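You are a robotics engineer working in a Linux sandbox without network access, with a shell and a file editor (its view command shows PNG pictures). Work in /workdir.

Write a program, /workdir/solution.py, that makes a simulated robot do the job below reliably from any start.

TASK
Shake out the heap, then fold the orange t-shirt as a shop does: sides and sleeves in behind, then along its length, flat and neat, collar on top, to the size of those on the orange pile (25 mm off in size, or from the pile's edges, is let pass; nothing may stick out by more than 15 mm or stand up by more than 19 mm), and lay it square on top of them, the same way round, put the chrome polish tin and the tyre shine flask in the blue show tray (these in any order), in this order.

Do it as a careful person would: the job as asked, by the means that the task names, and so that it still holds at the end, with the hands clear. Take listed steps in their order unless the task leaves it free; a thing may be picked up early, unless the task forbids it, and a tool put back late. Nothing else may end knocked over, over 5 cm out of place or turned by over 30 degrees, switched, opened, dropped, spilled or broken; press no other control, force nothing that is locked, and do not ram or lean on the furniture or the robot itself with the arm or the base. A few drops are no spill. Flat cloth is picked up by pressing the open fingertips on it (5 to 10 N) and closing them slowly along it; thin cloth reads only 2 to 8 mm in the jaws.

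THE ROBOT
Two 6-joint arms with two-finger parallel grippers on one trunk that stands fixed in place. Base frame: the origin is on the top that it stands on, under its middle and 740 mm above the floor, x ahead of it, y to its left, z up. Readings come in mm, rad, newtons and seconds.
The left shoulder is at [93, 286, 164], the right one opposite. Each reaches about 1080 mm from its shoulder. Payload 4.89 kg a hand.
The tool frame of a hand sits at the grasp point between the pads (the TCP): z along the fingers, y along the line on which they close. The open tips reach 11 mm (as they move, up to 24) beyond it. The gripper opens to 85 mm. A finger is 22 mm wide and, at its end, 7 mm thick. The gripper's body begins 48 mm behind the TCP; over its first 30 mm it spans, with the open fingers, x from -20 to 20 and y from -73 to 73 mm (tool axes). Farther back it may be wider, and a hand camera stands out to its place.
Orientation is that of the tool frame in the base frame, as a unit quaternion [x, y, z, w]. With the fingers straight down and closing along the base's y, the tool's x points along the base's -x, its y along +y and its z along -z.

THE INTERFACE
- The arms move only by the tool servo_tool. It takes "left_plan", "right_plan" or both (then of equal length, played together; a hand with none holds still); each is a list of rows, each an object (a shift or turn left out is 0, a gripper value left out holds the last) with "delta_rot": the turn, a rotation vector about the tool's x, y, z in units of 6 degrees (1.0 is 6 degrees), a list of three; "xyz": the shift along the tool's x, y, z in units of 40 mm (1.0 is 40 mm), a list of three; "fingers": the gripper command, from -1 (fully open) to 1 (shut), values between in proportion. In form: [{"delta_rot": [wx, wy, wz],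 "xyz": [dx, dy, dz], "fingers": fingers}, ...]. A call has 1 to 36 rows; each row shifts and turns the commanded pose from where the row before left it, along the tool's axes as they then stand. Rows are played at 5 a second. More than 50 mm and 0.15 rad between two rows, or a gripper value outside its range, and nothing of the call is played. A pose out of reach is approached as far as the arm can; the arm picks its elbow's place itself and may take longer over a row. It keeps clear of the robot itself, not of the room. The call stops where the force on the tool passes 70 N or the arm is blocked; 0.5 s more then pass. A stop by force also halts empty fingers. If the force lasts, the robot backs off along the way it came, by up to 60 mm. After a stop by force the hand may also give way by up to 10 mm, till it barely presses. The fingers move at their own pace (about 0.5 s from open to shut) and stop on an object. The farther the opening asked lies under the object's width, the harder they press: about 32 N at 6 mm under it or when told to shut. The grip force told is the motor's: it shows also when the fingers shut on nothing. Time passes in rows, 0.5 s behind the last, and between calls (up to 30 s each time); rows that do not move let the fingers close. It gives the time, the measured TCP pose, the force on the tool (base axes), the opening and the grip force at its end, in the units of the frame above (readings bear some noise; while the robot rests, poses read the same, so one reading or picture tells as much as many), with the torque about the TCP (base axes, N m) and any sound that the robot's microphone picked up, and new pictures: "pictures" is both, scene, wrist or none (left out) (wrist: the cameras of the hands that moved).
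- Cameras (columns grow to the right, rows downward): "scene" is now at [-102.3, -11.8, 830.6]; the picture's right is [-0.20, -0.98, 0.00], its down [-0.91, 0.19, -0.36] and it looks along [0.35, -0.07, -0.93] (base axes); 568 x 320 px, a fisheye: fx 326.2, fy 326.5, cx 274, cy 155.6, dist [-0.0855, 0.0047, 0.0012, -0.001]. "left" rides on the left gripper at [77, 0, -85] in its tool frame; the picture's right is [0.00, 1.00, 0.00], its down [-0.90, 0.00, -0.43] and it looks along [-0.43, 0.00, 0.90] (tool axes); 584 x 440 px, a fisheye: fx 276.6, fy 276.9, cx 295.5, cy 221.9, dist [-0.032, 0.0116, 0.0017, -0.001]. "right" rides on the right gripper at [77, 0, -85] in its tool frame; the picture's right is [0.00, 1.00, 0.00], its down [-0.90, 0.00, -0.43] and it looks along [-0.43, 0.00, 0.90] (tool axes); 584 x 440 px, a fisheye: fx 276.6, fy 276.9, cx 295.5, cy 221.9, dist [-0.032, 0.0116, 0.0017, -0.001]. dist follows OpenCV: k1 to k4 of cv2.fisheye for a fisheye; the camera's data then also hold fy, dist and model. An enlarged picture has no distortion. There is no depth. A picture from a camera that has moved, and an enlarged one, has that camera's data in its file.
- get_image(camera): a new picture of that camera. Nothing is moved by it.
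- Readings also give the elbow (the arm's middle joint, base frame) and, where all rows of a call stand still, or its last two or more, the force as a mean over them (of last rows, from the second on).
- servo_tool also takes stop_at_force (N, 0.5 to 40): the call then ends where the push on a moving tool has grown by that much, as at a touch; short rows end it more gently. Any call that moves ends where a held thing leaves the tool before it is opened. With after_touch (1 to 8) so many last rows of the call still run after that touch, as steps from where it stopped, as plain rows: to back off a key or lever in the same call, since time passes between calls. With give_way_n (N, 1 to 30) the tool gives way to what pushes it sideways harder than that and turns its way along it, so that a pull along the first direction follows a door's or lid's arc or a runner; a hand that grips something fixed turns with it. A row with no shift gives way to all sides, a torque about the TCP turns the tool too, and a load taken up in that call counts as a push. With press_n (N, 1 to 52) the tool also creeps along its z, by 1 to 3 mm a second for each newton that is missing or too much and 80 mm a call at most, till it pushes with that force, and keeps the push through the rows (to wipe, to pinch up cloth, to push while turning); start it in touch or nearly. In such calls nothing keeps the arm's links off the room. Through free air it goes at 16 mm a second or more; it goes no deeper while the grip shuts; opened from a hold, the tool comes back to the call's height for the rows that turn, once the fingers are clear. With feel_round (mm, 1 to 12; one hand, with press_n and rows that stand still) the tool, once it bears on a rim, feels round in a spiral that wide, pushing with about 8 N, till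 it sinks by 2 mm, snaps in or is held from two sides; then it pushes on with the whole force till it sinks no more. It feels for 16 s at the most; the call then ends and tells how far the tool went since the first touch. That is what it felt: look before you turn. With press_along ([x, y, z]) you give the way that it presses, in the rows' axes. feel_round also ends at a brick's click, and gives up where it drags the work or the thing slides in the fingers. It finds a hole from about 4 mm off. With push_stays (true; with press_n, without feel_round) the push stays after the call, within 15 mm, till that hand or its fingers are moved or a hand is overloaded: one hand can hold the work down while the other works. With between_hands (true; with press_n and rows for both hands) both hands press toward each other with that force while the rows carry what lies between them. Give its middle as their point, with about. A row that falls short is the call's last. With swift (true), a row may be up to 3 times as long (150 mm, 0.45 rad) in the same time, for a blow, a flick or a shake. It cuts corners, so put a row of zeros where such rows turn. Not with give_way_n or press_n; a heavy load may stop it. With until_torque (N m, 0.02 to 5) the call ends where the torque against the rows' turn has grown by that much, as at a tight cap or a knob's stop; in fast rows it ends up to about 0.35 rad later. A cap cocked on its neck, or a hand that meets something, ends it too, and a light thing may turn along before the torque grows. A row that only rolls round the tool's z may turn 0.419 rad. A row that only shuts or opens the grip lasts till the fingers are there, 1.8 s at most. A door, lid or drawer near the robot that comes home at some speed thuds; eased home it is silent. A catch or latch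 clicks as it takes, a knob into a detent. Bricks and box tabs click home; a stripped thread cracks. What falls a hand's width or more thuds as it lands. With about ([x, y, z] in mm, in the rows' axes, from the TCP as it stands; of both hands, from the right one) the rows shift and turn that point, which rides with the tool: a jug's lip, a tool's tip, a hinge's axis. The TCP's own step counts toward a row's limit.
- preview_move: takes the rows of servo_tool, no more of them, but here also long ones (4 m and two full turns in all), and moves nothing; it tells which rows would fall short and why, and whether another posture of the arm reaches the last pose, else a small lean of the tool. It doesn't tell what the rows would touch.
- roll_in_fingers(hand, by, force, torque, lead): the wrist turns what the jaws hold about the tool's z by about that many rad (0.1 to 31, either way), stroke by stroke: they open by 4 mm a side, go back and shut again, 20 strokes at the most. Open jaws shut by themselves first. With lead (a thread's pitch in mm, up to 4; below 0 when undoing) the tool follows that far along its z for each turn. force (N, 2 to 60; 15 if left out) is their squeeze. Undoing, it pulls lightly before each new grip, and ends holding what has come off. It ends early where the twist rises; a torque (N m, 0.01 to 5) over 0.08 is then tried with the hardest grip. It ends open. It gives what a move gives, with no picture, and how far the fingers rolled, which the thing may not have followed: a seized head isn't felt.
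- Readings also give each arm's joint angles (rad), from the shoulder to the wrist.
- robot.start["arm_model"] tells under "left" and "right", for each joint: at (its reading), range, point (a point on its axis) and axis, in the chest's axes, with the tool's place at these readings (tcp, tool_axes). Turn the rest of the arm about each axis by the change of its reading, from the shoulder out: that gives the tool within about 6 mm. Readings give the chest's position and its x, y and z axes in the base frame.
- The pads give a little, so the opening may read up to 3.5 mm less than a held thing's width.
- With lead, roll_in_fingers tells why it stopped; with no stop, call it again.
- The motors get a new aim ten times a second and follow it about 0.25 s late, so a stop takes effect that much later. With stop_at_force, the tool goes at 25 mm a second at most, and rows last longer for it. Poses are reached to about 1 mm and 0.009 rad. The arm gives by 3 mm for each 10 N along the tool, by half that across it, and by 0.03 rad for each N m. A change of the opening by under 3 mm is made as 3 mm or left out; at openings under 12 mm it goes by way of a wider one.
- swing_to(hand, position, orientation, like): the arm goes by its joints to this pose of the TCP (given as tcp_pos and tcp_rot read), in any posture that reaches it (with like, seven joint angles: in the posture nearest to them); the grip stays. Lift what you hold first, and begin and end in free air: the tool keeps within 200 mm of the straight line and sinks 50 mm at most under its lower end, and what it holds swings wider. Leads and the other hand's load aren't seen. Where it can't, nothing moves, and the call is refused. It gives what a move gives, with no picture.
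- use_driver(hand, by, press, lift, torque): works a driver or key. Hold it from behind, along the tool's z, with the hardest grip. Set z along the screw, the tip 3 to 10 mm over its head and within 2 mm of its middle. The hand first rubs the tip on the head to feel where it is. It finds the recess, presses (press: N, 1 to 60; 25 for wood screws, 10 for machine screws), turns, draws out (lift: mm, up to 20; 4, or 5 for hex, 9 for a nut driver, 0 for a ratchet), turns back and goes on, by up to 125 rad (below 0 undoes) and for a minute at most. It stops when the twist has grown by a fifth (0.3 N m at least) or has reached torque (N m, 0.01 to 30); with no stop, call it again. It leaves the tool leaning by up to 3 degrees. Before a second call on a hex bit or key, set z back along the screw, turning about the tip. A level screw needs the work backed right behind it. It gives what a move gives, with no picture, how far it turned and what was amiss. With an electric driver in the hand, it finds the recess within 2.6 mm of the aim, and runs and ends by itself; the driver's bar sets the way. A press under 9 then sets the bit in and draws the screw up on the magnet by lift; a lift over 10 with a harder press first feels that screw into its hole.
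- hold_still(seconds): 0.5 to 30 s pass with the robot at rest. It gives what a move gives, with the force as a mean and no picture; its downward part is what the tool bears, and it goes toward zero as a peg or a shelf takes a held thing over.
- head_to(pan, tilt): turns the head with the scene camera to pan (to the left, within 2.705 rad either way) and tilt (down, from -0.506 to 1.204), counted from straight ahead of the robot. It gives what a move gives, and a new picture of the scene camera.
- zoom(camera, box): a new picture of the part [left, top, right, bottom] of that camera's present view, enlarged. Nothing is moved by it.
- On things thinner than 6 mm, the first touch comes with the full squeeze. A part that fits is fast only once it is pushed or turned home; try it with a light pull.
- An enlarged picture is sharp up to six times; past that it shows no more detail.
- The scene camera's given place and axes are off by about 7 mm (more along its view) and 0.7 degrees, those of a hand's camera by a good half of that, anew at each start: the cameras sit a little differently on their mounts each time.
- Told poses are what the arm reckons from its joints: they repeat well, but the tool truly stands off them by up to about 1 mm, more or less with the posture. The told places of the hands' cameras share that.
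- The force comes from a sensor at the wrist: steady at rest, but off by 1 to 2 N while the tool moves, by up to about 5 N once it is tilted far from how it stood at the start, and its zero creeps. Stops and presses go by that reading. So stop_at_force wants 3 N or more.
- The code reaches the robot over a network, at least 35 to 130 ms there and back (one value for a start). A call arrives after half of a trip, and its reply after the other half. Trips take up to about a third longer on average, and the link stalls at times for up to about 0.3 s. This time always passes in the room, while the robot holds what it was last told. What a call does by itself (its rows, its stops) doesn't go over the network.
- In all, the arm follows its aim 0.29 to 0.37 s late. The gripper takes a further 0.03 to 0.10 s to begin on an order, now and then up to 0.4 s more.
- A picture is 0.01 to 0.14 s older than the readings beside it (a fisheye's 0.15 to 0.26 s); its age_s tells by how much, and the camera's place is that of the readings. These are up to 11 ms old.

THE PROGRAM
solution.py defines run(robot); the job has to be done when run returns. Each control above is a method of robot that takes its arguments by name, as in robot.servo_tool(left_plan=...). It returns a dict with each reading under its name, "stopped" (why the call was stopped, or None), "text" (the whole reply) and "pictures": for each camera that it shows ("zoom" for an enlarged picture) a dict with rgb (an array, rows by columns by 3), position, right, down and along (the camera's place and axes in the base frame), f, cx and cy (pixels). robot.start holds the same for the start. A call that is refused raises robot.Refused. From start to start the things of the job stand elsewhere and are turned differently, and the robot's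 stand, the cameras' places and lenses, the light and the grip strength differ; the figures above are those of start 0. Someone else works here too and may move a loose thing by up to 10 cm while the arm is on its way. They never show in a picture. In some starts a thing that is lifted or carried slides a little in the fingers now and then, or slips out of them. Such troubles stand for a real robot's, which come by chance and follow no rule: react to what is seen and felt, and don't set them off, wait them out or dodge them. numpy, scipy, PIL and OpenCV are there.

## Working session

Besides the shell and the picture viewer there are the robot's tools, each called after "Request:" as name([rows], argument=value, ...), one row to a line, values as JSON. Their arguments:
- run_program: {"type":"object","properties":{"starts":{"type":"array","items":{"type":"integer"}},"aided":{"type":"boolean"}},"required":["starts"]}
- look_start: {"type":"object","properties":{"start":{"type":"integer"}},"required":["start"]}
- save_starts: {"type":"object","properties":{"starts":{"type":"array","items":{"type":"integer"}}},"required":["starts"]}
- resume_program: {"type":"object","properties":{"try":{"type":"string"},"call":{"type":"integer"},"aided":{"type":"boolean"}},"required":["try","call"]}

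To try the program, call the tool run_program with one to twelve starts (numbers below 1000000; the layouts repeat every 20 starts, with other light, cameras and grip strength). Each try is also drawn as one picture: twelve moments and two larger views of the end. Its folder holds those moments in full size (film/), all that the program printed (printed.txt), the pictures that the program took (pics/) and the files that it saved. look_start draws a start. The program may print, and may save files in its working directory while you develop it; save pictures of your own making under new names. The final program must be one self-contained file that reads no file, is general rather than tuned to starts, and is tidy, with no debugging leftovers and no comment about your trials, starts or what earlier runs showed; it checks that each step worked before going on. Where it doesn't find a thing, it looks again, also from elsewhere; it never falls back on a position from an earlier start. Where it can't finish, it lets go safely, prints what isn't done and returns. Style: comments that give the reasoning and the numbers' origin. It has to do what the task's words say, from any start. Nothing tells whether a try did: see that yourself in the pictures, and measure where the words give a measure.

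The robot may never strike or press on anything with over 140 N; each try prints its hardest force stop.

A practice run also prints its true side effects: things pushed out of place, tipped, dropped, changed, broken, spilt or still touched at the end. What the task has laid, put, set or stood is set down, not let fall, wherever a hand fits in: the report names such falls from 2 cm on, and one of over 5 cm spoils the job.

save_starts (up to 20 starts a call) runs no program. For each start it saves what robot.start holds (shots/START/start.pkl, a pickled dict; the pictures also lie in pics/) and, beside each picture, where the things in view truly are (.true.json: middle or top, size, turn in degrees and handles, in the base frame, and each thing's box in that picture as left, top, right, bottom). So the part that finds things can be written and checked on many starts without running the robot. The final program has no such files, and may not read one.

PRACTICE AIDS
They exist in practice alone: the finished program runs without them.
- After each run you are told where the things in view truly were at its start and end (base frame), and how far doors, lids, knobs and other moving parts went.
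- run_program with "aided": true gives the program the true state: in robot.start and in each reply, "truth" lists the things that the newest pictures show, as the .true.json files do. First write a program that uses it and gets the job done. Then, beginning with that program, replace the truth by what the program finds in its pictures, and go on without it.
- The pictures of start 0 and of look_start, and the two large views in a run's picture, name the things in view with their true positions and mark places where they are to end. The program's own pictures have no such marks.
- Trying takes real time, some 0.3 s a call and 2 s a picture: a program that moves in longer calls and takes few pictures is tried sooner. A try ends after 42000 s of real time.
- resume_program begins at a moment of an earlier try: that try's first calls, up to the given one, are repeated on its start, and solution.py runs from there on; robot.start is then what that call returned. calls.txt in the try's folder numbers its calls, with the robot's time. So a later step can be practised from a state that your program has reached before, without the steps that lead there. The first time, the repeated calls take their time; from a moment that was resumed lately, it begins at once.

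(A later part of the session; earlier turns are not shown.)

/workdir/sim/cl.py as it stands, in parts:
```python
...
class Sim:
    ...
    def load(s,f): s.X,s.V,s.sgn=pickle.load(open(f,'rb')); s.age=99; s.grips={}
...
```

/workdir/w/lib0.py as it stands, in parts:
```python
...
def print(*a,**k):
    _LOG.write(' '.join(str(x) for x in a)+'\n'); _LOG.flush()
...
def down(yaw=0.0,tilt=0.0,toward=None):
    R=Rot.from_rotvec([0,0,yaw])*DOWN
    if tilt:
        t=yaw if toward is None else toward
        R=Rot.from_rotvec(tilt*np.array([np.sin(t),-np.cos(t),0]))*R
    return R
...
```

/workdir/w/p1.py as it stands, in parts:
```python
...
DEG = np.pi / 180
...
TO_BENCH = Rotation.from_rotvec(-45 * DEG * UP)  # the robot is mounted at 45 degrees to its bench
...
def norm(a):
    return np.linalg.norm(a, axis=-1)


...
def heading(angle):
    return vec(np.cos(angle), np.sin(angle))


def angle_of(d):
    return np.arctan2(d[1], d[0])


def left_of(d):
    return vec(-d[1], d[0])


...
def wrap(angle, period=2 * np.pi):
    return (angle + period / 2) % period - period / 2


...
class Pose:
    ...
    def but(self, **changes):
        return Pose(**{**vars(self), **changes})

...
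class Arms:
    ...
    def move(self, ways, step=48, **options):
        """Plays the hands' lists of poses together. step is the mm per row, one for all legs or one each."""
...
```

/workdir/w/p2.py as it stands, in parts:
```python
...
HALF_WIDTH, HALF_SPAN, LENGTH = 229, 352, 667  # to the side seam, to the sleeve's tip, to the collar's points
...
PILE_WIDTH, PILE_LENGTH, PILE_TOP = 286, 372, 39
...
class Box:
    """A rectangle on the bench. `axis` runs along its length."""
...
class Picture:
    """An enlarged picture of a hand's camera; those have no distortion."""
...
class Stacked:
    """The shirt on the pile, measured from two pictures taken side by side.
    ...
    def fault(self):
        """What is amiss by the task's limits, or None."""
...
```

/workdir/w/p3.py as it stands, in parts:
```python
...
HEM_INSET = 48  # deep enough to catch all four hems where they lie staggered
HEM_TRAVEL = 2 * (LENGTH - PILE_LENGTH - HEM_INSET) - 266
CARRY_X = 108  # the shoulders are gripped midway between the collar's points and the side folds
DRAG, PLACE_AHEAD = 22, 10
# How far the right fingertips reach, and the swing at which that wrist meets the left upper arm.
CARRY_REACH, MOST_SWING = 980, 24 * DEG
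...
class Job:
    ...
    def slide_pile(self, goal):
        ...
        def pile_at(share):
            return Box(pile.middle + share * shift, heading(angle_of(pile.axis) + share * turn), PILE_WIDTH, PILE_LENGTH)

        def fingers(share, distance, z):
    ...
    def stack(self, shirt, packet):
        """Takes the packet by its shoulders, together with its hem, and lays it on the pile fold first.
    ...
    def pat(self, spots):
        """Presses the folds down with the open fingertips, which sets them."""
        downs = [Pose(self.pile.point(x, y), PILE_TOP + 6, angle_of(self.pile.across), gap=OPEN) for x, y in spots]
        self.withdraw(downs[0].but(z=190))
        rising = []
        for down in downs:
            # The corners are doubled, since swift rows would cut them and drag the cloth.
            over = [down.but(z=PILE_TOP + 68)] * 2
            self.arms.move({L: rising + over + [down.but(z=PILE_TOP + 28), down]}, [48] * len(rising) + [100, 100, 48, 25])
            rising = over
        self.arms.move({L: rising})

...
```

```bash
cd /workdir && for f in hx r1 r2 dry mk fin2; do echo "#### $f"; cat w/$f.py; done; ls w; cat w/v17.py
```

```text
#### hx


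# ======================================================================== trial harness
import time, pickle, traceback
_LOG = open('log.txt', 'w'); _print = print
def print(*a, **k):
    _LOG.write(' '.join(str(x) for x in a) + '\n'); _LOG.flush()
np.set_printoptions(precision=1, suppress=True)
STARTPOS = [[523, 396], [624, 342], [548, 304], [461, 524], [495, 264], [552, 251], [520, 293], [537, 335], [575, 407], [482, 287], [529, 187], [610, 331], [543, 307], [570, 378], [497, 261], [501, 252], [502, 250], [540, 152], [526, 390], [571, 359]]
def B3(p): return TO_BENCH.apply(p)
def I(p): return np.round(p).astype(int).tolist()
class Logged:
    def __init__(s, robot):
        s.r = robot; s.start = robot.start; s.Refused = robot.Refused; s.n = 0; s.T = {}; s.log = []; s.t0 = time.time(); s.lastT = None
        for th in reversed(robot.start.get('truth') or []): s.T[th['name']] = th
    def __getattr__(s, name):
        def call(**k):
            t = time.time(); o = getattr(s.r, name)(**k); s.n += 1
            for th in reversed(o.get('truth') or []): s.T[th['name']] = th
            line = '%3d %-10s %2d wall %5.1f' % (s.n, name, len(k.get('left_plan') or k.get('right_plan') or []), time.time() - t)
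            if 'left_tcp_pos' in o:
                line += ' t=%.1f' % o['time_s']
                for h in (L, R):
                    if name == 'servo_tool' and h + '_plan' in k:
                        r = TO_BENCH * Rotation.from_quat(o[h + '_tcp_rot']); g = min(o[h + '_grip_width'], 85)
                        p = Pose.of(B3(o[h + '_tcp_pos']) + tip_reach(g) * r.apply(UP), r)
                        line += ' | %s %s y%d l%d w%.1f g%d F%s' % (h[0].upper(), p.tips, p.yaw / DEG, norm(p.lean) / DEG, g, o[h + '_gripper_force'], B3(o[h + '_contact_force']))
            print(line, (o.get('stopped') or '')[:160])
            for l in o.get('text', '').split('\n'):
                if any(w in l for w in ('reach', 'sound', 'short', 'heard')): print('      !', l[:260])
            th = s.T.get('orange t-shirt')
            if th and th != s.lastT:
                s.lastT = th; print('      T', I(B3(th['own_corners'])), I(B3(th['neck'])), th['lies_open'], th['top_z'])
            s.log.append((s.n, name, '', {a: b for a, b in o.items() if a != 'pictures'}))
            pickle.dump(s.log, open('log.pkl', 'wb'))
            return o
        return call
def show(v):
    if isinstance(v, Pose): return 'P'
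    if isinstance(v, Box): return 'Box(%s %.1fdeg %dx%d)' % (v.middle, angle_of(v.axis) / DEG - 90, v.width, v.length)
    if isinstance(v, Blob): return 'Blob(%s area %d fill %.2f)' % (show(v.box), v.area, v.fill)
    if isinstance(v, (tuple, list)): return '(' + ', '.join(map(show, v)) + ')'
    if isinstance(v, dict): return show(list(v.values()))
    return getattr(v, '__name__', None) or str(v)
def traced(f):
    def g(self, *a, **k):
        print('==', f.__name__, show(a), 'min %.1f' % ((time.time() - self.robot.t0) / 60)); r = f(self, *a, **k)
        if r is not None: print('  ->', f.__name__, show(r))
        return r
    return g
for _n in 'survey find_pile find_shirt put_down shake_out lay_diagonal far_fold_site lay_face_down fold_side slide_shirt fold_hem turn_packet slide_pile stack return_pile locate put_in_tray'.split():
    if hasattr(Job, _n): setattr(Job, _n, traced(getattr(Job, _n)))
def save_view(blob, name, pts=()):
    m = blob.map; im = np.ascontiguousarray(np.clip(m.rgb * 140, 0, 255).astype(np.uint8)[:, :, ::-1])
    cv2.polylines(im, [m.cells(blob.outline)], True, (0, 255, 0), 1)
    for p in pts: cv2.circle(im, tuple(int(x) for x in m.cells(p)), 3, (255, 0, 0), -1)
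    cv2.imwrite('v_%s.png' % name, im.transpose(1, 0, 2)[::-1, ::-1])
def truth_box(t): return Box(B3(t['centre'])[:2], left_of(heading(wrap((t['yaw'] - 45) * DEG, np.pi))), *t['size'][:2])
def which(robot): return int(np.argmin(norm(np.array(STARTPOS) - robot.start['left_tcp_pos'][:2])))
def report(job):
    print('shift', job.shift, 'edges', job.right_edge, job.left_edge, 'things_end %.0f lane %.0f flask_end %.0f' % (job.things_end, job.lane, job.flask_end), show(job.home))
    for n, t in job.robot.T.items():
        if t.get('size') and 'centre' in t: print('   truth', n, show(truth_box(t)), 'max u %.0f' % truth_box(t).corners()[:, 0].max())
def attempt(job, f, *a):
    try: return f(*a)
    except (Trouble, job.robot.Refused) as e:
        print('!!! TROUBLE', f.__name__, e); job.notes.append(str(e)[:60])
#### r1
class Shape:
    edge, inward = Blob.edge, Blob.inward
    def __init__(s, c):
        c = np.array(c); s.outline = s.points = np.vstack([np.linspace(c[i], c[(i + 1) % len(c)], 400) for i in range(len(c))])
def rehearse(job, early=True):
    arms = job.arms; edge = job.right_edge; lane = job.lane
    real_gap = arms.gap; arms.gap = lambda h: max(real_gap(h), 3)
    job.withdraw(OVERVIEW)
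    if early:
        attempt(job, job.shake_out, job.heap)
        if arms.asked[R] > 20:
            attempt(job, job.take, {R: pinch(R, vec(lane - 45, edge + 80), 77 * DEG, 60)}); attempt(job, job.lay_diagonal, 735)
        job.withdraw(OVERVIEW)
    attempt(job, job.lay_face_down, vec(lane + 50, min(edge + 560, 75)), vec(lane - 110, edge + 50), heading(64 * DEG)); job.withdraw(OVERVIEW)
    hem, a = job.far_fold_site(); c = right_of(a); o = hem - 143 * c
    P = [o + x * c + y * a for x, y in [(143, 0), (143, 632), (76, 667), (-76, 667), (-229, 586), (-352, 490), (-291, 372), (-229, 400), (-229, 0)]]
    attempt(job, job.fold_side, Shape(P), hem + 300 * a, a, P[5], P[8]); job.withdraw(OVERVIEW)
    strip = Box(hem - 138 * c + 333 * a, a, 276, 667)
    low = strip.corners()[:, 1].min()
    if low < edge + 32:
        attempt(job, job.fold_hem, Shape(strip.corners()), strip); job.withdraw(OVERVIEW)
        strip = Box(strip.middle + (edge + 40 - low) * a, a, 276, 667)
    attempt(job, job.fold_hem, Shape(strip.corners()), strip); job.withdraw(OVERVIEW)
    packet = Box(strip.point(0, -333 + 200), a, 282, 376)
    attempt(job, job.turn_packet, packet); job.withdraw(OVERVIEW)
    attempt(job, job.turn_packet, Box(vec(job.things_end + 246, edge + 235), heading(5 * DEG), 282, 376)); job.withdraw(OVERVIEW)
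    packet = Box(vec(job.things_end + 165, edge + 208), heading(-88 * DEG), 282, 360)
    attempt(job, job.stack, Shape(packet.corners()), packet)
    attempt(job, job.pat, [(-100, -140), (100, -140)]); attempt(job, job.return_pile)
    arms.gap = real_gap
def rehearsal(job):
        job.heap = sh = job.find_shirt(); save_view(sh, 'heap')
        tip = sh.outline[np.argmax(norm(sh.outline - sh.middle))]; inward = sh.inward(tip)
        job.take({L: pinch(L, tip + 18 * inward, wrap(angle_of(inward) + 65 * DEG, np.pi) - 65 * DEG, 70)}, 6)
        p = job.arms.pose(L)
        job.arms.move({L: [p.but(z=300), Pose((640, -50), 780, 0), Pose((680, job.left_edge + 250), 780, 0), Pose((680, job.left_edge + 330), 500, 0), Pose((680, job.left_edge + 330), 100, 0), Pose((680, job.left_edge + 330), 100, 0, gap=85)]}, 140)
        rehearse(job, False); report(job)
        attempt(job, job.put_in_tray, find_flask, FLASK_WIDTH, 55, 52, 1); attempt(job, job.put_in_tray, find_tin, TIN_WIDTH, 22, 38, -1)
        job.withdraw(OVERVIEW)
#### r2
CURRENT = ['']; SPLITS = {}; SNAP = [0]
def snap(robot, name):
    z = robot.zoom(camera='scene', box=[124, 0, 444, 320])['pictures']['zoom']; SNAP[0] += 1
    cv2.imwrite('s_%02d_%s.png' % (SNAP[0], name), z['rgb'][:, :, ::-1])
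_move = Arms.move; _depth = [0]
def _split_move(self, ways, step=48, **o):
    count = max(map(len, ways.values())); steps = list(np.broadcast_to(step, count))
    cuts = SPLITS.get(CURRENT[0], []) if count >= 8 and not _depth[0] and len(ways) == 2 and self.asked[L] < 20 else []
    _depth[0] += 1
    try:
        for a, b in zip([0] + cuts, cuts + [count]):
            _move(self, {h: w[min(a, len(w) - 1):b] for h, w in ways.items()}, steps[a:b], **o)
            if b < count: snap(self.robot, '%s%d' % (CURRENT[0], b))
            if b < count and CURRENT[0] == 'stack' and b > 6:
                for h in ways: cv2.imwrite('g_%02d_%s.png' % (SNAP[0], h), self.robot.get_image(camera=h)['pictures'][h]['rgb'][:, :, ::-1])
    finally: _depth[0] -= 1
Arms.move = _split_move
def named(n):
    f = getattr(Job, n)
    def g(self, *a):
        CURRENT[0] = n
        try: return f(self, *a)
        finally: CURRENT[0] = ''
    g.__name__ = n; setattr(Job, n, g)
for _n in 'shake_out lay_diagonal lay_face_down fold_side fold_hem turn_packet stack'.split(): named(_n)
def stereo(job, name, at, z, d):
    two = []
    for k in (-0.5, 0.5):
        job.withdraw(Pose(at + vec(17, 0) + k * vec(*d), z, 0)); P = job.picture(L); two.append(vars(P))
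    pickle.dump(two, open('st_%02d_%s.pkl' % (SNAP[0], name), 'wb'))
_take = Job.take
def _take_seen(self, grips, force=7):
    _take(self, grips, force)
    if CURRENT[0] in ('stack', 'fold_hem'):
        for h in grips: cv2.imwrite('g_%02d_%s.png' % (SNAP[0], h), self.robot.get_image(camera=h)['pictures'][h]['rgb'][:, :, ::-1])
Job.take = _take_seen
def tell(job, name):
    T = job.robot.T; t = T.get('orange t-shirt')
    if not t: return
    p = truth_box(T['folded orange t-shirt']); f = lambda q: I([(B3(q)[:2] - p.middle) @ p.across, (B3(q)[:2] - p.middle) @ p.axis, q[2] - 39])
    print('@@', name, 'top', t['top_z'] - 39, 'centre', f(t['centre']), 'corners', sorted(map(f, t['corners']), key=lambda c: (c[1] > 0, c[0])), 'neck', f(t['neck']), 'own', [f(q) for q in t['own_corners']], 'pile err', I(job.pile.middle - p.middle), '%.1f' % (wrap(angle_of(job.pile.axis) - angle_of(p.axis)) / DEG))
def finish(job):
    def look(name): SNAP[0] += 1; stereo(job, 'stack' + name, job.pile.middle, 440, (0, 130)); tell(job, name)
    look('A')
    for name, rounds in zip('BC', PATS):
        for k in rounds:
            job.pat(*{'c1': ([(-105, -112), (105, -112)],), 'c2': ([(-100, -70), (100, -70)],), 'm': ([(0, -100), (0, 10)],), 's': ([(-105, 55), (105, 55)],),
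                      'i': ([(-62, -85), (62, -85)],), 'e': ([(-124, -90), (124, -90)],), 'hard': ([(-100, -95), (100, -95)], 60, -1)}[k]); tell(job, k)
        look(name)
def chain(job, minutes, last='', force=True):
    robot = job.robot
    for k in range(14):
        shirt = job.find_shirt(); save_view(shirt, '%02d_%s' % (k, last)); snap(robot, 'after_' + last)
        if time.time() - robot.t0 > minutes * 60: job.notes.append('TIME'); return
        try:
            action, *args = job.next_action(shirt); name = action.__name__; collar = shirt.collar()
            print('print', shirt.print_middle(), 'collar', collar, 'chosen', name)
            guess = heading((90 - 90 * min(job.notes.count('turn_packet'), 2)) * DEG) if last == 'turn_packet' else vec(0, 1)
            axis = collar[1] if collar else max(shirt.box.axis, -shirt.box.axis, shirt.box.across, -shirt.box.across, key=lambda d: d @ guess)
            box = None
            if shirt.fill > 0.7: box, ragged = as_folded(shirt, axis); print('as_folded', show(box), ragged)
            if force and shirt.print_middle() is None:
                if last == 'lay_face_down' and name != 'fold_side' and shirt.area > 190000:
                    top = collar[0] if collar else shirt.extreme(vec(0, 1))
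                    fold = np.array([shirt.edge(top - y * guess, vec(1, 0)) for y in np.linspace(70, 570, 9)]); a = unit(fold[:4].mean(0) - fold[5:].mean(0)); c = right_of(a)
                    action, args = job.fold_side, (shirt, fold.mean(0), a, shirt.extreme(-c + 0.1 * a), shirt.extreme(-c - 1.5 * a)); print('FORCED', fold)
                if last in ('fold_side', 'fold_hem') and name not in ('fold_hem', 'turn_packet') and box and box.length > 540 and box.width < 360:
                    action, args = job.fold_hem, (shirt, box); print('FORCED')
                if last in ('fold_hem', 'turn_packet') and name not in ('turn_packet', 'stack') and box and box.length < 460:
                    action, args = (job.stack, (shirt, box)) if box.axis[1] < -0.95 else (job.turn_packet, (box,)); print('FORCED')
            if action.__name__ in ('shake_out', 'lay_face_down') and time.time() - robot.t0 > LATE * 60: job.notes.append('LATE'); return
            if action.__name__ != last and action.__name__ in ('stack',):
                if action.__name__ == 'fold_hem': stereo(job, last, shirt.middle - vec(0, 20), 560, (0, 150))
                else: stereo(job, last, shirt.middle, 420, (0, 130))
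            last = action.__name__; job.notes.append(last); action(*args)
            if last == 'stack':
                finish(job); job.return_pile(); save_view(job.pile_seen, 'pile'); snap(robot, 'returned'); return True
        except Trouble as e:
            print('!!! TROUBLE', e); job.notes.append(str(e)[:50]); snap(robot, 'trouble'); job.put_down(); last = 'trouble'
def run(robot):
    job = Job(Logged(robot)); job.notes = []; n = min(KEYS, key=lambda k: norm(vec(*KEYS[k]) - robot.start['left_tcp_pos'])); globals().update(VARIANTS.get(n, {})); print('layout', n, VARIANTS.get(n))
    try:
        job.robot.head_to(pan=0.48, tilt=0.76); job.survey(); report(job)
        if n in REHEARSE: SPLITS.clear(); rehearsal(job)
        elif chain(job, MINUTES):
            job.put_in_tray(find_flask, FLASK_WIDTH, 55, 52, 1); job.put_in_tray(find_tin, TIN_WIDTH, 22, 38, -1); job.withdraw(OVERVIEW)
        report(job)
    except Exception: print(traceback.format_exc()); job.notes.append('CRASH')
    _print(job.notes)
#### dry
# kinematic dry run of the rehearsal: a fake robot that follows the rows with IK
import sys,pickle,os,numpy as np
from scipy.spatial.transform import Rotation as Rot
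os.makedirs('/tmp/dry',exist_ok=True); os.chdir('/tmp/dry')
K={}; exec(open('/workdir/w/lib0.py').read().replace("'log.txt'","'x.txt'"),K)
S={}; exec(''.join(open(f'/workdir/w/{n}.py').read() for n in ('p1','p2','p3','hx','r1')),S); globals().update({k:v for k,v in S.items() if k!='print' and not k.startswith('__')})
C={'__name__':'c'}; exec(open('/workdir/w/clear.py').read(),C)
class Fake:
    Refused=KeyError
    def __init__(s,n):
        s.start=pickle.load(open(f'/workdir/shots/{n}/start.pkl','rb')); s.st={k:v for k,v in s.start.items() if k not in('pictures','text')}
        s.arm={h:K['Arm'](s.start['arm_model'][h],np.array(s.start['chest position'])) for h in('left','right')}
        s.q={h:s.arm[h].at.copy() for h in s.arm}; s.t=0
    def servo_tool(s,left_plan=None,right_plan=None,swift=False,**k):
        Q={h:[s.q[h]] for h in s.q}
        for h,pl in(('left',left_plan),('right',right_plan)):
            if not pl: continue
            p=np.array(s.st[h+'_tcp_pos']); R=Rot.from_quat(s.st[h+'_tcp_rot'])
            for i,r in enumerate(pl):
                d=np.array(r['xyz'])*40; w=np.array(r['delta_rot'])*np.radians(6); f=3 if swift else 1
                assert np.linalg.norm(d)<=50*f and np.linalg.norm(w)<=.15*f,(d,w)
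                p=p+R.apply(d); R=R*Rot.from_rotvec(w); q=s.arm[h].ik(p,R,s.q[h])
                if 'fingers' in r: s.st[h+'_grip_width']=max(3,(1-r['fingers'])*42.5)
                if q is None: S['print']('   IKFAIL',h,i,B3(p).round(),s.q[h].round(2))
                else:
                    if np.abs(q-s.q[h]).max()>0.7: S['print']('   JUMP',h,i,(q-s.q[h]).round(2))
                    s.q[h]=q
                Q[h].append(s.q[h])
            s.st[h+'_joint angles']=list(s.q[h]); s.st[h+'_tcp_pos']=list(p); s.st[h+'_tcp_rot']=list(R.as_quat())
        c=min((C['clearance'](Q['left'][min(i,len(Q['left'])-1)],Q['right'][min(i,len(Q['right'])-1)]),i) for i in range(max(map(len,Q.values()))))
        if c[0][0]<75: S['print']('   CLOSE %.0f %s %s'%c[0],'row',c[1],'of',len(left_plan or right_plan))
        s.t+=0.2*len(left_plan or right_plan)+.6; s.st['time_s']=round(s.t,1)
        return dict(s.st,text='',stopped=None)
LAY={1:(-495,275,921,4,14),0:(-445,258,850,21,0),3:(-395,337,941,70,-1),17:(-495,240,815,-23,-6),18:(-495,337,916,-4,-17),7:(-495,320,947,-23,4)}
class Heap:
    outline=np.array([[480.,-170],[600,-300],[650,-200]]); middle=np.array([600.,-230])
    def inward(s,p): return np.array([0.9,-0.43])
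for n in map(int,sys.argv[1:]):
    S['print']('START',n); e,te,pu,pv,py=LAY[n]
    job=Job(Logged(Fake(n))); job.notes=[]; job.right_edge=e; job.left_edge=e+810; job.things_end=te; job.flask_end=te-100; job.home=job.pile=Box(vec(pu,pv),heading((90+py)*DEG),286,372); job.lane=(te+job.home.corners()[:,0].min())/2
    job.heap=Heap(); job.tray=Box(vec(187,-131),heading(117*DEG),130,170)
    def pic(h): raise Trouble('no picture')
    job.picture=pic
    sp=job.slide_pile
    def slide(goal): sp(goal); job.true=goal
    def fp(near,top=0,beside=None): job.withdraw(Pose(near+vec(17,0),440,0)); return job.true
    job.true=job.pile; job.slide_pile=slide; job.find_pile=fp
    rehearse(job,False)
#### mk
# mk.py vN starts... : builds the trial solution
import sys,pickle
keys={int(n):[float(x) for x in pickle.load(open(f'/workdir/shots/{n}/start.pkl','rb'))['left_tcp_pos']] for n in sys.argv[2:]}
open('/workdir/solution.py','w').write(''.join(open(f'/workdir/w/{n}.py').read() for n in('p1','p2','p3','hx','r1','r2',sys.argv[1]))+f'KEYS = {keys}\n'); print(keys)
#### fin2
import sys,glob,pickle,re,time
exec(open('/workdir/w/p1.py').read()+open('/workdir/w/p2.py').read())
sys.path.insert(0,'/workdir/w')
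from geo import tile
np.set_printoptions(precision=0,suppress=True)
def truth_box(t): return Box(TO_BENCH.apply(t['centre'])[:2], left_of(heading(wrap((t['yaw'] - 45) * DEG, np.pi))), *t['size'][:2])
def pic(d):
    P=Picture.__new__(Picture); vars(P).update(d); return P
def relief(pictures, box, sig=5):
    levels = np.arange(PILE_TOP - 4, PILE_TOP + 80, 2)
    matches = []
    for z in levels:
        charts = [Map(p, z, box.middle - 240, box.middle + 240, 2) for p in pictures]
        a, b = (shade - cv2.GaussianBlur(shade, (0, 0), 4) for shade in (np.log(c.rgb.sum(-1)) for c in charts))
        ab, aa, bb = (cv2.GaussianBlur(x, (0, 0), 3) for x in (a * b, a * a, b * b))
        matches.append(cv2.GaussianBlur(ab / np.sqrt(aa * bb + 1e-12), (0, 0), sig))
    return charts[0].places, levels[np.argmax(matches, 0)] - PILE_TOP, np.max(matches, 0)
ims=[]
for d in sorted(glob.glob('/workdir/runs/'+sys.argv[1])):
    log=pickle.load(open(d+'/log.pkl','rb'))
    for f in sorted(glob.glob(d+'/st_*stack*.pkl')):
        two=[pic(x) for x in pickle.load(open(f,'rb'))]
        # find truth at that time: by camera position
        T={}; best=None; lastp=None
        for n,name,_,o in log:
            for t in reversed(o.get('truth') or []): T[t['name']]=t
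            if 'left_tcp_pos' in o: lastp=TO_BENCH.apply(o['left_tcp_pos'])
            if name=='zoom' and lastp is not None and 'folded orange t-shirt' in T and T['orange t-shirt']['centre'][2]>35:
                e=norm(lastp[:2]-[77,0]-two[1].position[:2])
                if e<22: best=(best or [])+[dict(T)]
        if not best: continue
        k=sorted(glob.glob(d+'/st_*stack*.pkl')).index(f); T=best[min(k,len(best)-1)]
        p=truth_box(T['folded orange t-shirt']); t=T['orange t-shirt']; loc=lambda q: np.stack([(q-p.middle)@p.across,(q-p.middle)@p.axis],-1)
        t0=time.time(); g,H,m=relief(two,p); dt=time.time()-t0; ins=(p.outside(g)<-12)&(m>0.3)
        charts=[Map(P,PILE_TOP+16,p.middle-300,p.middle+300) for P in two]
        b=charts[0].blobs(charts[0].is_orange()&charts[1].is_orange(),5e4)[0]; o=loc(b.outline)
        pm=[c.blobs(c.is_orange(),5e4)[0].print_middle() for c in charts]; pm=None if any(x is None for x in pm) else loc(np.mean(pm,0))
        neck=loc(TO_BENCH.apply(t['neck'])[:2])
        cs=[Map(P,PILE_TOP+16,p.middle-240,p.middle+240,2) for P in two]; org=cs[0].blobs(cs[0].is_orange()&cs[1].is_orange(),5e4)[0]
        fp=cs[0].blobs(org.mask&(H>5),1e4)[0]; q=loc(fp.points); inner=cv2.erode(np.uint8(org.mask),cs[0].disc(45))>0; C=np.array(sorted(map(tuple,loc(TO_BENCH.apply(t['corners'])[:,:2])),key=lambda c:(c[1]>0,c[0])))
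        print(f[14:-4].replace('/st','').replace('start','')[:7],f[-5],'top',t['top_z']-39,'H',np.percentile(H[inner],[50,98,99.5,100]),'neck',neck[1].round(),'fold',C[:2,1].mean().round(),'cx',C[:,0].mean().round(),'| fp',q.mean(0),int(fp.area/100),np.percentile(q[:,0],[1,99]),np.percentile(q[:,1],[1,99]),'out %.0f'%p.outside(org.outline).max(),'ang %.1f'%(wrap(angle_of(fp.box.axis)-angle_of(p.axis),np.pi/2)/DEG)); ins=fp.mask
        if 0: print(f[14:-4].replace('/st','').replace('start',''),'top',t['top_z']-39,'H',np.percentile(H[ins],[50,90,98,99.5,100]),'valid %.2f'%(ins.sum()/(p.outside(g)<-12).sum()),'neck',neck,'print',pm,'d',None if pm is None else neck-pm,'out',o.min(0),o.max(0))
        col=cv2.applyColorMap(np.uint8(np.clip(H/60,0,1)*255),cv2.COLORMAP_TURBO); col[~ins]//=5; col=np.ascontiguousarray(col.transpose(1,0,2)[::-1,::-1]); cv2.putText(col,f[14:-4].replace('/st','').replace('start',''),(2,12),0,0.4,(255,255,255),1); ims.append(col)
print(dt); cv2.imwrite('/workdir/w/t.png',tile(ims,8))
big.py
cal.py
clear.py
dry.py
e1.py
e2.py
e3.py
e4.py
fin.py
fin2.py
geo.py
hx.py
layouts.pkl
lg.sh
lib0.py
lib1.py
m0.png
m1.png
mk.py
mom.py
opt.py
ov.py
p1.py
p1_017.py
p2.py
p2_010.py
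p2_012.py
p2_017.py
p3.py
p3_009.py
p3_010.py
p3_012.py
p3_013.py
p3_014.py
p3_017.py
pr.py
r1.py
r2.py
r2_017.py
rv.py
scan.py
show.py
sites.py
st.py
t.png
t1.png
t2.png
t3.png
t6.png
tt.py
tv.py
tv2.py
v10.py
v11.py
v12.py
v13.py
v14.py
v15.py
v16.py
v18.py
v9.pycat: w/v17.py: No such file or directory
```

```bash
cd /workdir && grep -n "HEM_\|DRAG\|PLACE_AHEAD" w/p3_017.py; cat w/v16.py; cat w/v18.py | head -30; ls runs | tail -15; ls shots
```

```text
46:HEM_AHEAD = 20
47:HEM_OUT = 30
48:HEM_FLAP_BACK = 55
52:HEM_TRAVEL, HEM_INSET, HEM_FORCE = 242, 48, 7
55:CARRY_X, HEM_PIN, CARRY_FORCE, LANDING, PLACE_AHEAD, SWEEP_Z = 108, 85, 10, -15, 5, 17
270:            (-300, 302, -297 + HEM_AHEAD, 372), (-180, 185, -180 + HEM_AHEAD, 258), (-35, 40, HEM_OUT - 15, 100), (-8, 16, HEM_OUT, 58),
271:            (0, 11, -12, 42), (0, 10, -HEM_FLAP_BACK, 14)]
321:        grips = {hand: scoop(hand, edges[hand], axis, angle_of(across) - np.pi * (hand == L), STRIP_THICKNESS, HEM_INSET) for hand in (L, R)}
322:        self.take(grips, HEM_FORCE)
326:        back = np.clip((-50 - edges[R][1] - HEM_TRAVEL - slant) / WRIST_BACK / DEG, 0, 30)
329:            (HEM_TRAVEL - 55, 125, -back, 6, 1), (HEM_TRAVEL, 35, -back, 7, 1)]
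334:        opening = [(0, 30, -back / 2, None), (10, 26, -back / 6, 35), (22, 27, 4, 55), (26, 27, 8, 55), (HEM_INSET + 35, 25, 10, 55)]
416:        tail = packet.length - max(np.clip(bare + 28, HEM_PIN, OPEN + 19), bare + 16)
435:        landing, end = LANDING - packet.length / 2, grip_y + PLACE_AHEAD
REHEARSE = []; MINUTES = 85; LATE = 45; PATS = [['c1', 'c2', 'm'], ['s', 'i', 'e', 'hard']]
VARIANTS = {33: dict(LANDING=0), 34: dict(LANDING=-30), 35: dict(PATS=[['hard', 'm', 's'], ['c1', 'c2', 'i', 'e']]), 39: dict(LANDING=-30, TIP_UP=16, PATS=[['c2', 'c1', 'e'], ['hard', 'm', 's', 'i']]),
            26: dict(LANDING=0, TIP_UP=16, HEM_PIN=95, PATS=[['e', 'i', 'm'], ['hard', 'c1', 'c2', 's']]), 37: dict(HEM_PIN=95, TIP_UP=0)}
REHEARSE = []; VARIANTS = {}
def run(robot):
    job = Job(Logged(robot)); job.notes = []
    job.survey(); report(job); print(show(job.pile_seen)); stereo(job, 'stackbare', job.pile.middle, 440, (0, 130))
    p = job.pile
    for name, at in (('fold', p.point(0, -186)), ('collar', p.point(0, 186)), ('near', p.point(-143, 0))):
        job.withdraw(Pose(at + vec(77, 0), 200, 0)); P = job.picture(L); pickle.dump(vars(P), open(name + '.pkl', 'wb'))
014_start7
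014_start9
015_start22
015_start24
015_start25
015_start28
015_start31
015_start32
017_start26
017_start33
017_start34
017_start35
017_start37
017_start39
018_start37
0
1
10
11
12
13
14
15
16
17
18
19
2
26
3
33
34
35
37
39
4
40
41
42
43
47
48
5
6
7
8
9
```

```bash
cd /workdir && sed -n '/def fold_hem/,/def turn_packet/p;/def stack/,/def pat/p' w/p3_017.py
```

```text
    def fold_hem(self, shirt, strip):
        """Turns the hem end over onto the back, after drawing the strip clear of the left arm by it."""
        axis, across = strip.axis, strip.across
        edges = {hand: shirt.edge(strip.point(side * (strip.width / 2 - 42), 0), -axis) for hand, side in SIDES.items()}
        lacking = self.right_edge + 26 - min(edge[1] for edge in edges.values())
        if lacking > 0:  # the outer fingers need that much of the bench
            start = Pose(strip.point(0, strip.length / 2 - 190), 0, angle_of(-axis))
            # What hangs over the edge isn't seen, and the cloth follows 10 mm late.
            return self.slide_shirt({L: [start, start.but(at=start.at + (lacking + max(LENGTH + 15 - strip.length, 0) + 18) * axis)]})
        grips = {hand: scoop(hand, edges[hand], axis, angle_of(across) - np.pi * (hand == L), STRIP_THICKNESS, HEM_INSET) for hand in (L, R)}
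        self.take(grips, HEM_FORCE)
        # A slanting hem has to end up slanting the other way for the fold to be square.
        slant = (edges[L] - edges[R]) @ axis
        # Leaning back, the right wrist must stay right of v = -30 to clear the left upper arm.
        back = np.clip((-50 - edges[R][1] - HEM_TRAVEL - slant) / WRIST_BACK / DEG, 0, 30)
        stages = [  # how far towards the collar, how high; the lean that way, the lean that keeps the wrists apart; how far over
            (-50, 60, 15, 0, 0), *[(-235, 165, -15, 0, 0)] * 3, (-110, 205, -5, 0, 0.2), (90, 195, -back / 2, 4, 0.7),
            (HEM_TRAVEL - 55, 125, -back, 6, 1), (HEM_TRAVEL, 35, -back, 7, 1)]
        ways = {hand: [held.but(at=held.at + (y - SIDES[hand] * over * slant) * axis, z=z,
                                lean=(lean * axis - SIDES[hand] * apart * across) * DEG)
                       for y, z, lean, apart, over in stages] for hand, (*_, held) in grips.items()}
        # Opened, the hands go on, so that the rear fingers stroke the hem flat while the front ones pass over the collar.
        opening = [(0, 30, -back / 2, None), (10, 26, -back / 6, 35), (22, 27, 4, 55), (26, 27, 8, 55), (HEM_INSET + 35, 25, 10, 55)]
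        self.lay(ways, {hand: [way[-1].but(at=way[-1].at + y * axis, z=z, gap=gap, lean=(lean * axis - SIDES[hand] * 7 * across) * DEG)
                               for y, z, lean, gap in opening] for hand, way in ways.items()})

    def turn_packet(self, packet):
    def stack(self, shirt, packet):
        """Takes the packet by its shoulders, together with its hem, and lays it on the pile fold first.

        Hung up and laid down the other way, it is turned over.
        """
        # The shorter the packet, the nearer its hem lies to the collar's points.
        bare = 2 * packet.length - 662
        tail = packet.length - max(np.clip(bare + 28, HEM_PIN, OPEN + 19), bare + 16)
        grip_y = tail - packet.length / 2
        self.bring_pile_in_reach(packet, grip_y)
        pile = self.pile
        lying = Box(packet.middle, -packet.axis, packet.width, packet.length)  # with its axis the way it travels
        grips = {}
        for hand, side in SIDES.items():
            pin = lying.point(side * CARRY_X, -grip_y)
            edge = shirt.edge(pin, packet.axis)
            grips[hand] = scoop(hand, edge, lying.axis, angle_of(lying.across) - np.pi * (hand == L), PACKET_THICKNESS, norm(pin - edge))
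        self.take(grips, CARRY_FORCE)

        # The right wrist gets only so far before it meets the left upper arm; from there on the hands lean ahead.
        normal = left_of(heading(MOST_SWING))
        wrist_y = (FOOT[R] - pile.point(-CARRY_X - 25, 0)) @ normal / (pile.axis @ normal)

        def over_pile(y, z, most_back, gap=None):
            return pile, y, PILE_TOP + z, max(np.arcsin(np.clip((y - wrist_y) / WRIST_BACK, -0.7, 0.7)), -most_back * DEG), 7, gap

        landing, end = LANDING - packet.length / 2, grip_y + PLACE_AHEAD
        stages = [  # over which box, where along it, how high, the lean that way, the lean that keeps the wrists apart, the opening
            (lying, 25 - grip_y, 80, 20 * DEG, 0, None), (lying, 110 - grip_y, tail - 40, 10 * DEG, 3, None),
            (lying, 170 - grip_y, tail + PILE_TOP + 60, 0, 7, None), over_pile(landing, tail + 50, 0), over_pile(landing, tail + 5, 0),
            over_pile(end - 110, 120, 20), over_pile(end - 35, 55, 25), over_pile(end, 18, 25)]
        # Opened, the hands go on over the collar end, so that the rear fingers stroke it flat.
        opening = [over_pile(end + dy, 0, 15, gap) for dy, gap in ((12, 40), (28, 75), (34, 75), (80, 75), (130, 75))]
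        ways, release = {}, {}
        for hand, side in SIDES.items():
            poses = [Pose(box.point(side * CARRY_X, y), z, angle_of(box.across) - np.pi * (hand == L),
                          lean * box.axis - side * apart * DEG * box.across, gap) for box, y, z, lean, apart, gap in stages + opening]
            ways[hand], release[hand] = poses[:len(stages)], []
            for pose in poses[len(stages):]:
                rear_rise = -(pose.gap + FINGER) * (pose.lean @ pile.axis)
                release[hand].append(resting(hand, pose, PILE_TOP + max(SWEEP_Z - max(rear_rise, 0), 3)))
        self.lay(ways, release, [40, 48, 48, 40, 20, 45, 35, 25])

    def pat(self, spots, gap=OPEN, depth=6):
```

```bash
cd /workdir && python3 - <<'EOF'
s=open('w/p3.py').read()
s=s.replace("HEM_TRAVEL = 2 * (LENGTH - PILE_LENGTH - HEM_INSET) - 266\n","HEM_TRAVEL = 228  # of the hem's grips; with the strip drawn back first, this leaves the pile's length\n")
s=s.replace("DRAG, PLACE_AHEAD = 22, 10\n","DRAG = 22  # the packet's fold lands that much short, so that it is drawn flat as the rest is laid down\nPLACE_AHEAD = 10  # the cloth springs back by that much when it is let go\n")
s=s.replace("""            return Box(pile.middle + share * shift, heading(angle_of(pile.axis) + share * turn), PILE_WIDTH, PILE_LENGTH)
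""","""            axis = heading(angle_of(pile.axis) + share * turn)
            return Box(pile.middle + share * shift, axis, PILE_WIDTH, PILE_LENGTH)
""")
s=s.replace("""            self.arms.move({L: rising + over + [down.but(z=PILE_TOP + 28), down]}, [48] * len(rising) + [100, 100, 48, 25])
""","""            way = rising + over + [down.but(z=PILE_TOP + 28), down]
            self.arms.move({L: way}, [48] * len(rising) + [100, 100, 48, 25])
""")
open('w/p3.py','w').write(s)
EOF
awk 'length>120{print FILENAME": "FNR}' w/p1.py w/p2.py w/p3.py
cat > w/fin3.py <<'EOF'
import sys,glob,pickle,re,time
exec(open('/workdir/w/p1.py').read()+open('/workdir/w/p2.py').read())
np.set_printoptions(precision=0,suppress=True)
def truth_box(t): return Box(TO_BENCH.apply(t['centre'])[:2], left_of(heading(wrap((t['yaw'] - 45) * DEG, np.pi))), *t['size'][:2])
def pic(d):
    P=Picture.__new__(Picture); vars(P).update(d); return P
for d in sorted(glob.glob('/workdir/runs/'+sys.argv[1])):
    log=pickle.load(open(d+'/log.pkl','rb'))
    for f in sorted(glob.glob(d+'/st_*stack*.pkl')):
        two=[pic(x) for x in pickle.load(open(f,'rb'))]
        T={}; best=None; lastp=None
        for n,name,_,o in log:
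            for t in reversed(o.get('truth') or []): T[t['name']]=t
            if 'left_tcp_pos' in o: lastp=TO_BENCH.apply(o['left_tcp_pos'])
            if name=='zoom' and lastp is not None and 'folded orange t-shirt' in T and T['orange t-shirt']['centre'][2]>35:
                e=norm(lastp[:2]-[77,0]-two[1].position[:2])
                if e<22: best=(best or [])+[dict(T)]
        if not best: continue
        k=sorted(glob.glob(d+'/st_*stack*.pkl')).index(f); T=best[min(k,len(best)-1)]
        p=truth_box(T['folded orange t-shirt']); t=T['orange t-shirt']; loc=lambda q: np.stack([(q-p.middle)@p.across,(q-p.middle)@p.axis],-1)
        t0=time.time(); s=Stacked(two,p); dt=time.time()-t0
        C=np.array(sorted(map(tuple,loc(TO_BENCH.apply(t['corners'])[:,:2])),key=lambda c:(c[1]>0,c[0])))
        print(f[14:-4].replace('/st','').replace('start','')[:7],f[-5],'top',t['top_z']-39,'C',C.min(0),C.max(0),'|',s.face_up,s.low,s.high,s.offset,s.top,s.hump,s.fault(),'%.1f'%dt)
EOF
python3 w/fin3.py '017_*'
```

```text
017_26_ A top 50.0 C [-150. -163.] [145. 135.] | True [-149. -177.] [148. 160.] [-0. -8.] 42.0 [ -86. -100.] it is not of the pile's size 1.5
017_26_ B top 38.0 C [-147. -168.] [147. 134.] | True [-150. -177.] [149. 162.] [-1. -7.] 34.0 [ -98. -101.] it is not of the pile's size 1.2
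017_33_ A top 43.0 C [-144. -163.] [139. 165.] | True [-148. -177.] [138. 174.] [-5. -2.] 38.0 [-94. -95.] None 1.2
017_33_ B top 35.0 C [-144. -165.] [137. 162.] | True [-148. -178.] [136. 172.] [-6. -3.] 30.0 [-87. -74.] None 1.6
017_34_ A top 42.0 C [-157. -166.] [144. 168.] | True [-158. -172.] [147. 181.] [-6.  4.] 32.0 [  96. -117.] None 1.5
017_34_ B top 33.0 C [-164. -162.] [144. 167.] | True [-158. -173.] [145. 181.] [-6.  4.] 24.0 [-97.  53.] None 1.5
017_35_ A top 43.0 C [-151. -182.] [129. 136.] | True [-144. -192.] [135. 164.] [ -4. -14.] 46.0 [ -96. -117.] it doesn't lie flat 1.4
017_37_ A top 49.0 C [-133. -159.] [142. 160.] | True [-143. -176.] [145. 178.] [1. 1.] 48.0 [ -83. -114.] it doesn't lie flat 1.4
017_37_ B top 38.0 C [-134. -161.] [139. 158.] | True [-144. -173.] [143. 178.] [-1.  2.] 36.0 [ 40. -78.] None 1.1
017_39_ A top 46.0 C [-147. -168.] [148. 164.] | True [-149. -177.] [145. 165.] [-2. -6.] 34.0 [ 100. -128.] it is not of the pile's size 1.3
017_39_ B top 31.0 C [-146. -171.] [146. 162.] | True [-149. -178.] [144. 163.] [-3. -8.] 24.0 [-71.  40.] it is not of the pile's size 1.3
```

```bash
cd /workdir && python3 - <<'EOF'
import pickle,json
log=pickle.load(open('runs/017_start34/log.pkl','rb'))
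T={}
for n,name,_,o in log:
    for t in reversed(o.get('truth') or []): T[t['name']]=t
for k in T:
    if 'shirt' in k: print(json.dumps(T[k]))
print(list(T))
EOF
cat start0/pics/000_scene.true.json 2>/dev/null | head -c 3000; ls runs/017_start34
```

```text
{"name": "orange t-shirt", "centre": [609.0, 500.0, 49.0], "corners": [[533.0, 705.0, 51.0], [395.0, 466.0, 39.0], [657.0, 289.0, 50.0], [802.0, 552.0, 63.0]], "top_z": 71.0, "own_corners": [[484.0, 534.0, 45.0], [518.0, 614.0, 49.0], [558.0, 501.0, 47.0], [608.0, 526.0, 49.0]], "lies_open": 0.3, "neck": [457.0, 580.0, 41.0]}
{"name": "folded orange t-shirt", "centre": [595.0, 506.0, 29.0], "size": [286.0, 372.0, 20.0], "yaw": 62.0, "tilt": 0, "foot_top_z": [20.0, 39.0]}
['polish board', 'tyre shine flask', 'meet tray', 'chrome polish tin', 'orange t-shirt', 'folded orange t-shirt', 'blue show tray', 'white washing tub']
calls.txt
film.png
g_04_left.png
g_04_right.png
g_07_left.png
g_07_right.png
log.pkl
log.txt
printed.txt
s_01_after_.png
s_02_after_shake_out.png
s_03_after_lay_face_down.png
s_04_after_fold_side.png
s_05_after_fold_hem.png
s_06_after_turn_packet.png
s_07_after_turn_packet.png
s_10_trouble.png
solution.py
st_07_turn_packet.pkl
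st_08_stackA.pkl
st_09_stackB.pkl
v_00_.png
v_01_shake_out.png
v_02_lay_face_down.png
v_03_fold_side.png
v_04_fold_hem.png
v_05_turn_packet.png
v_06_turn_packet.png
```

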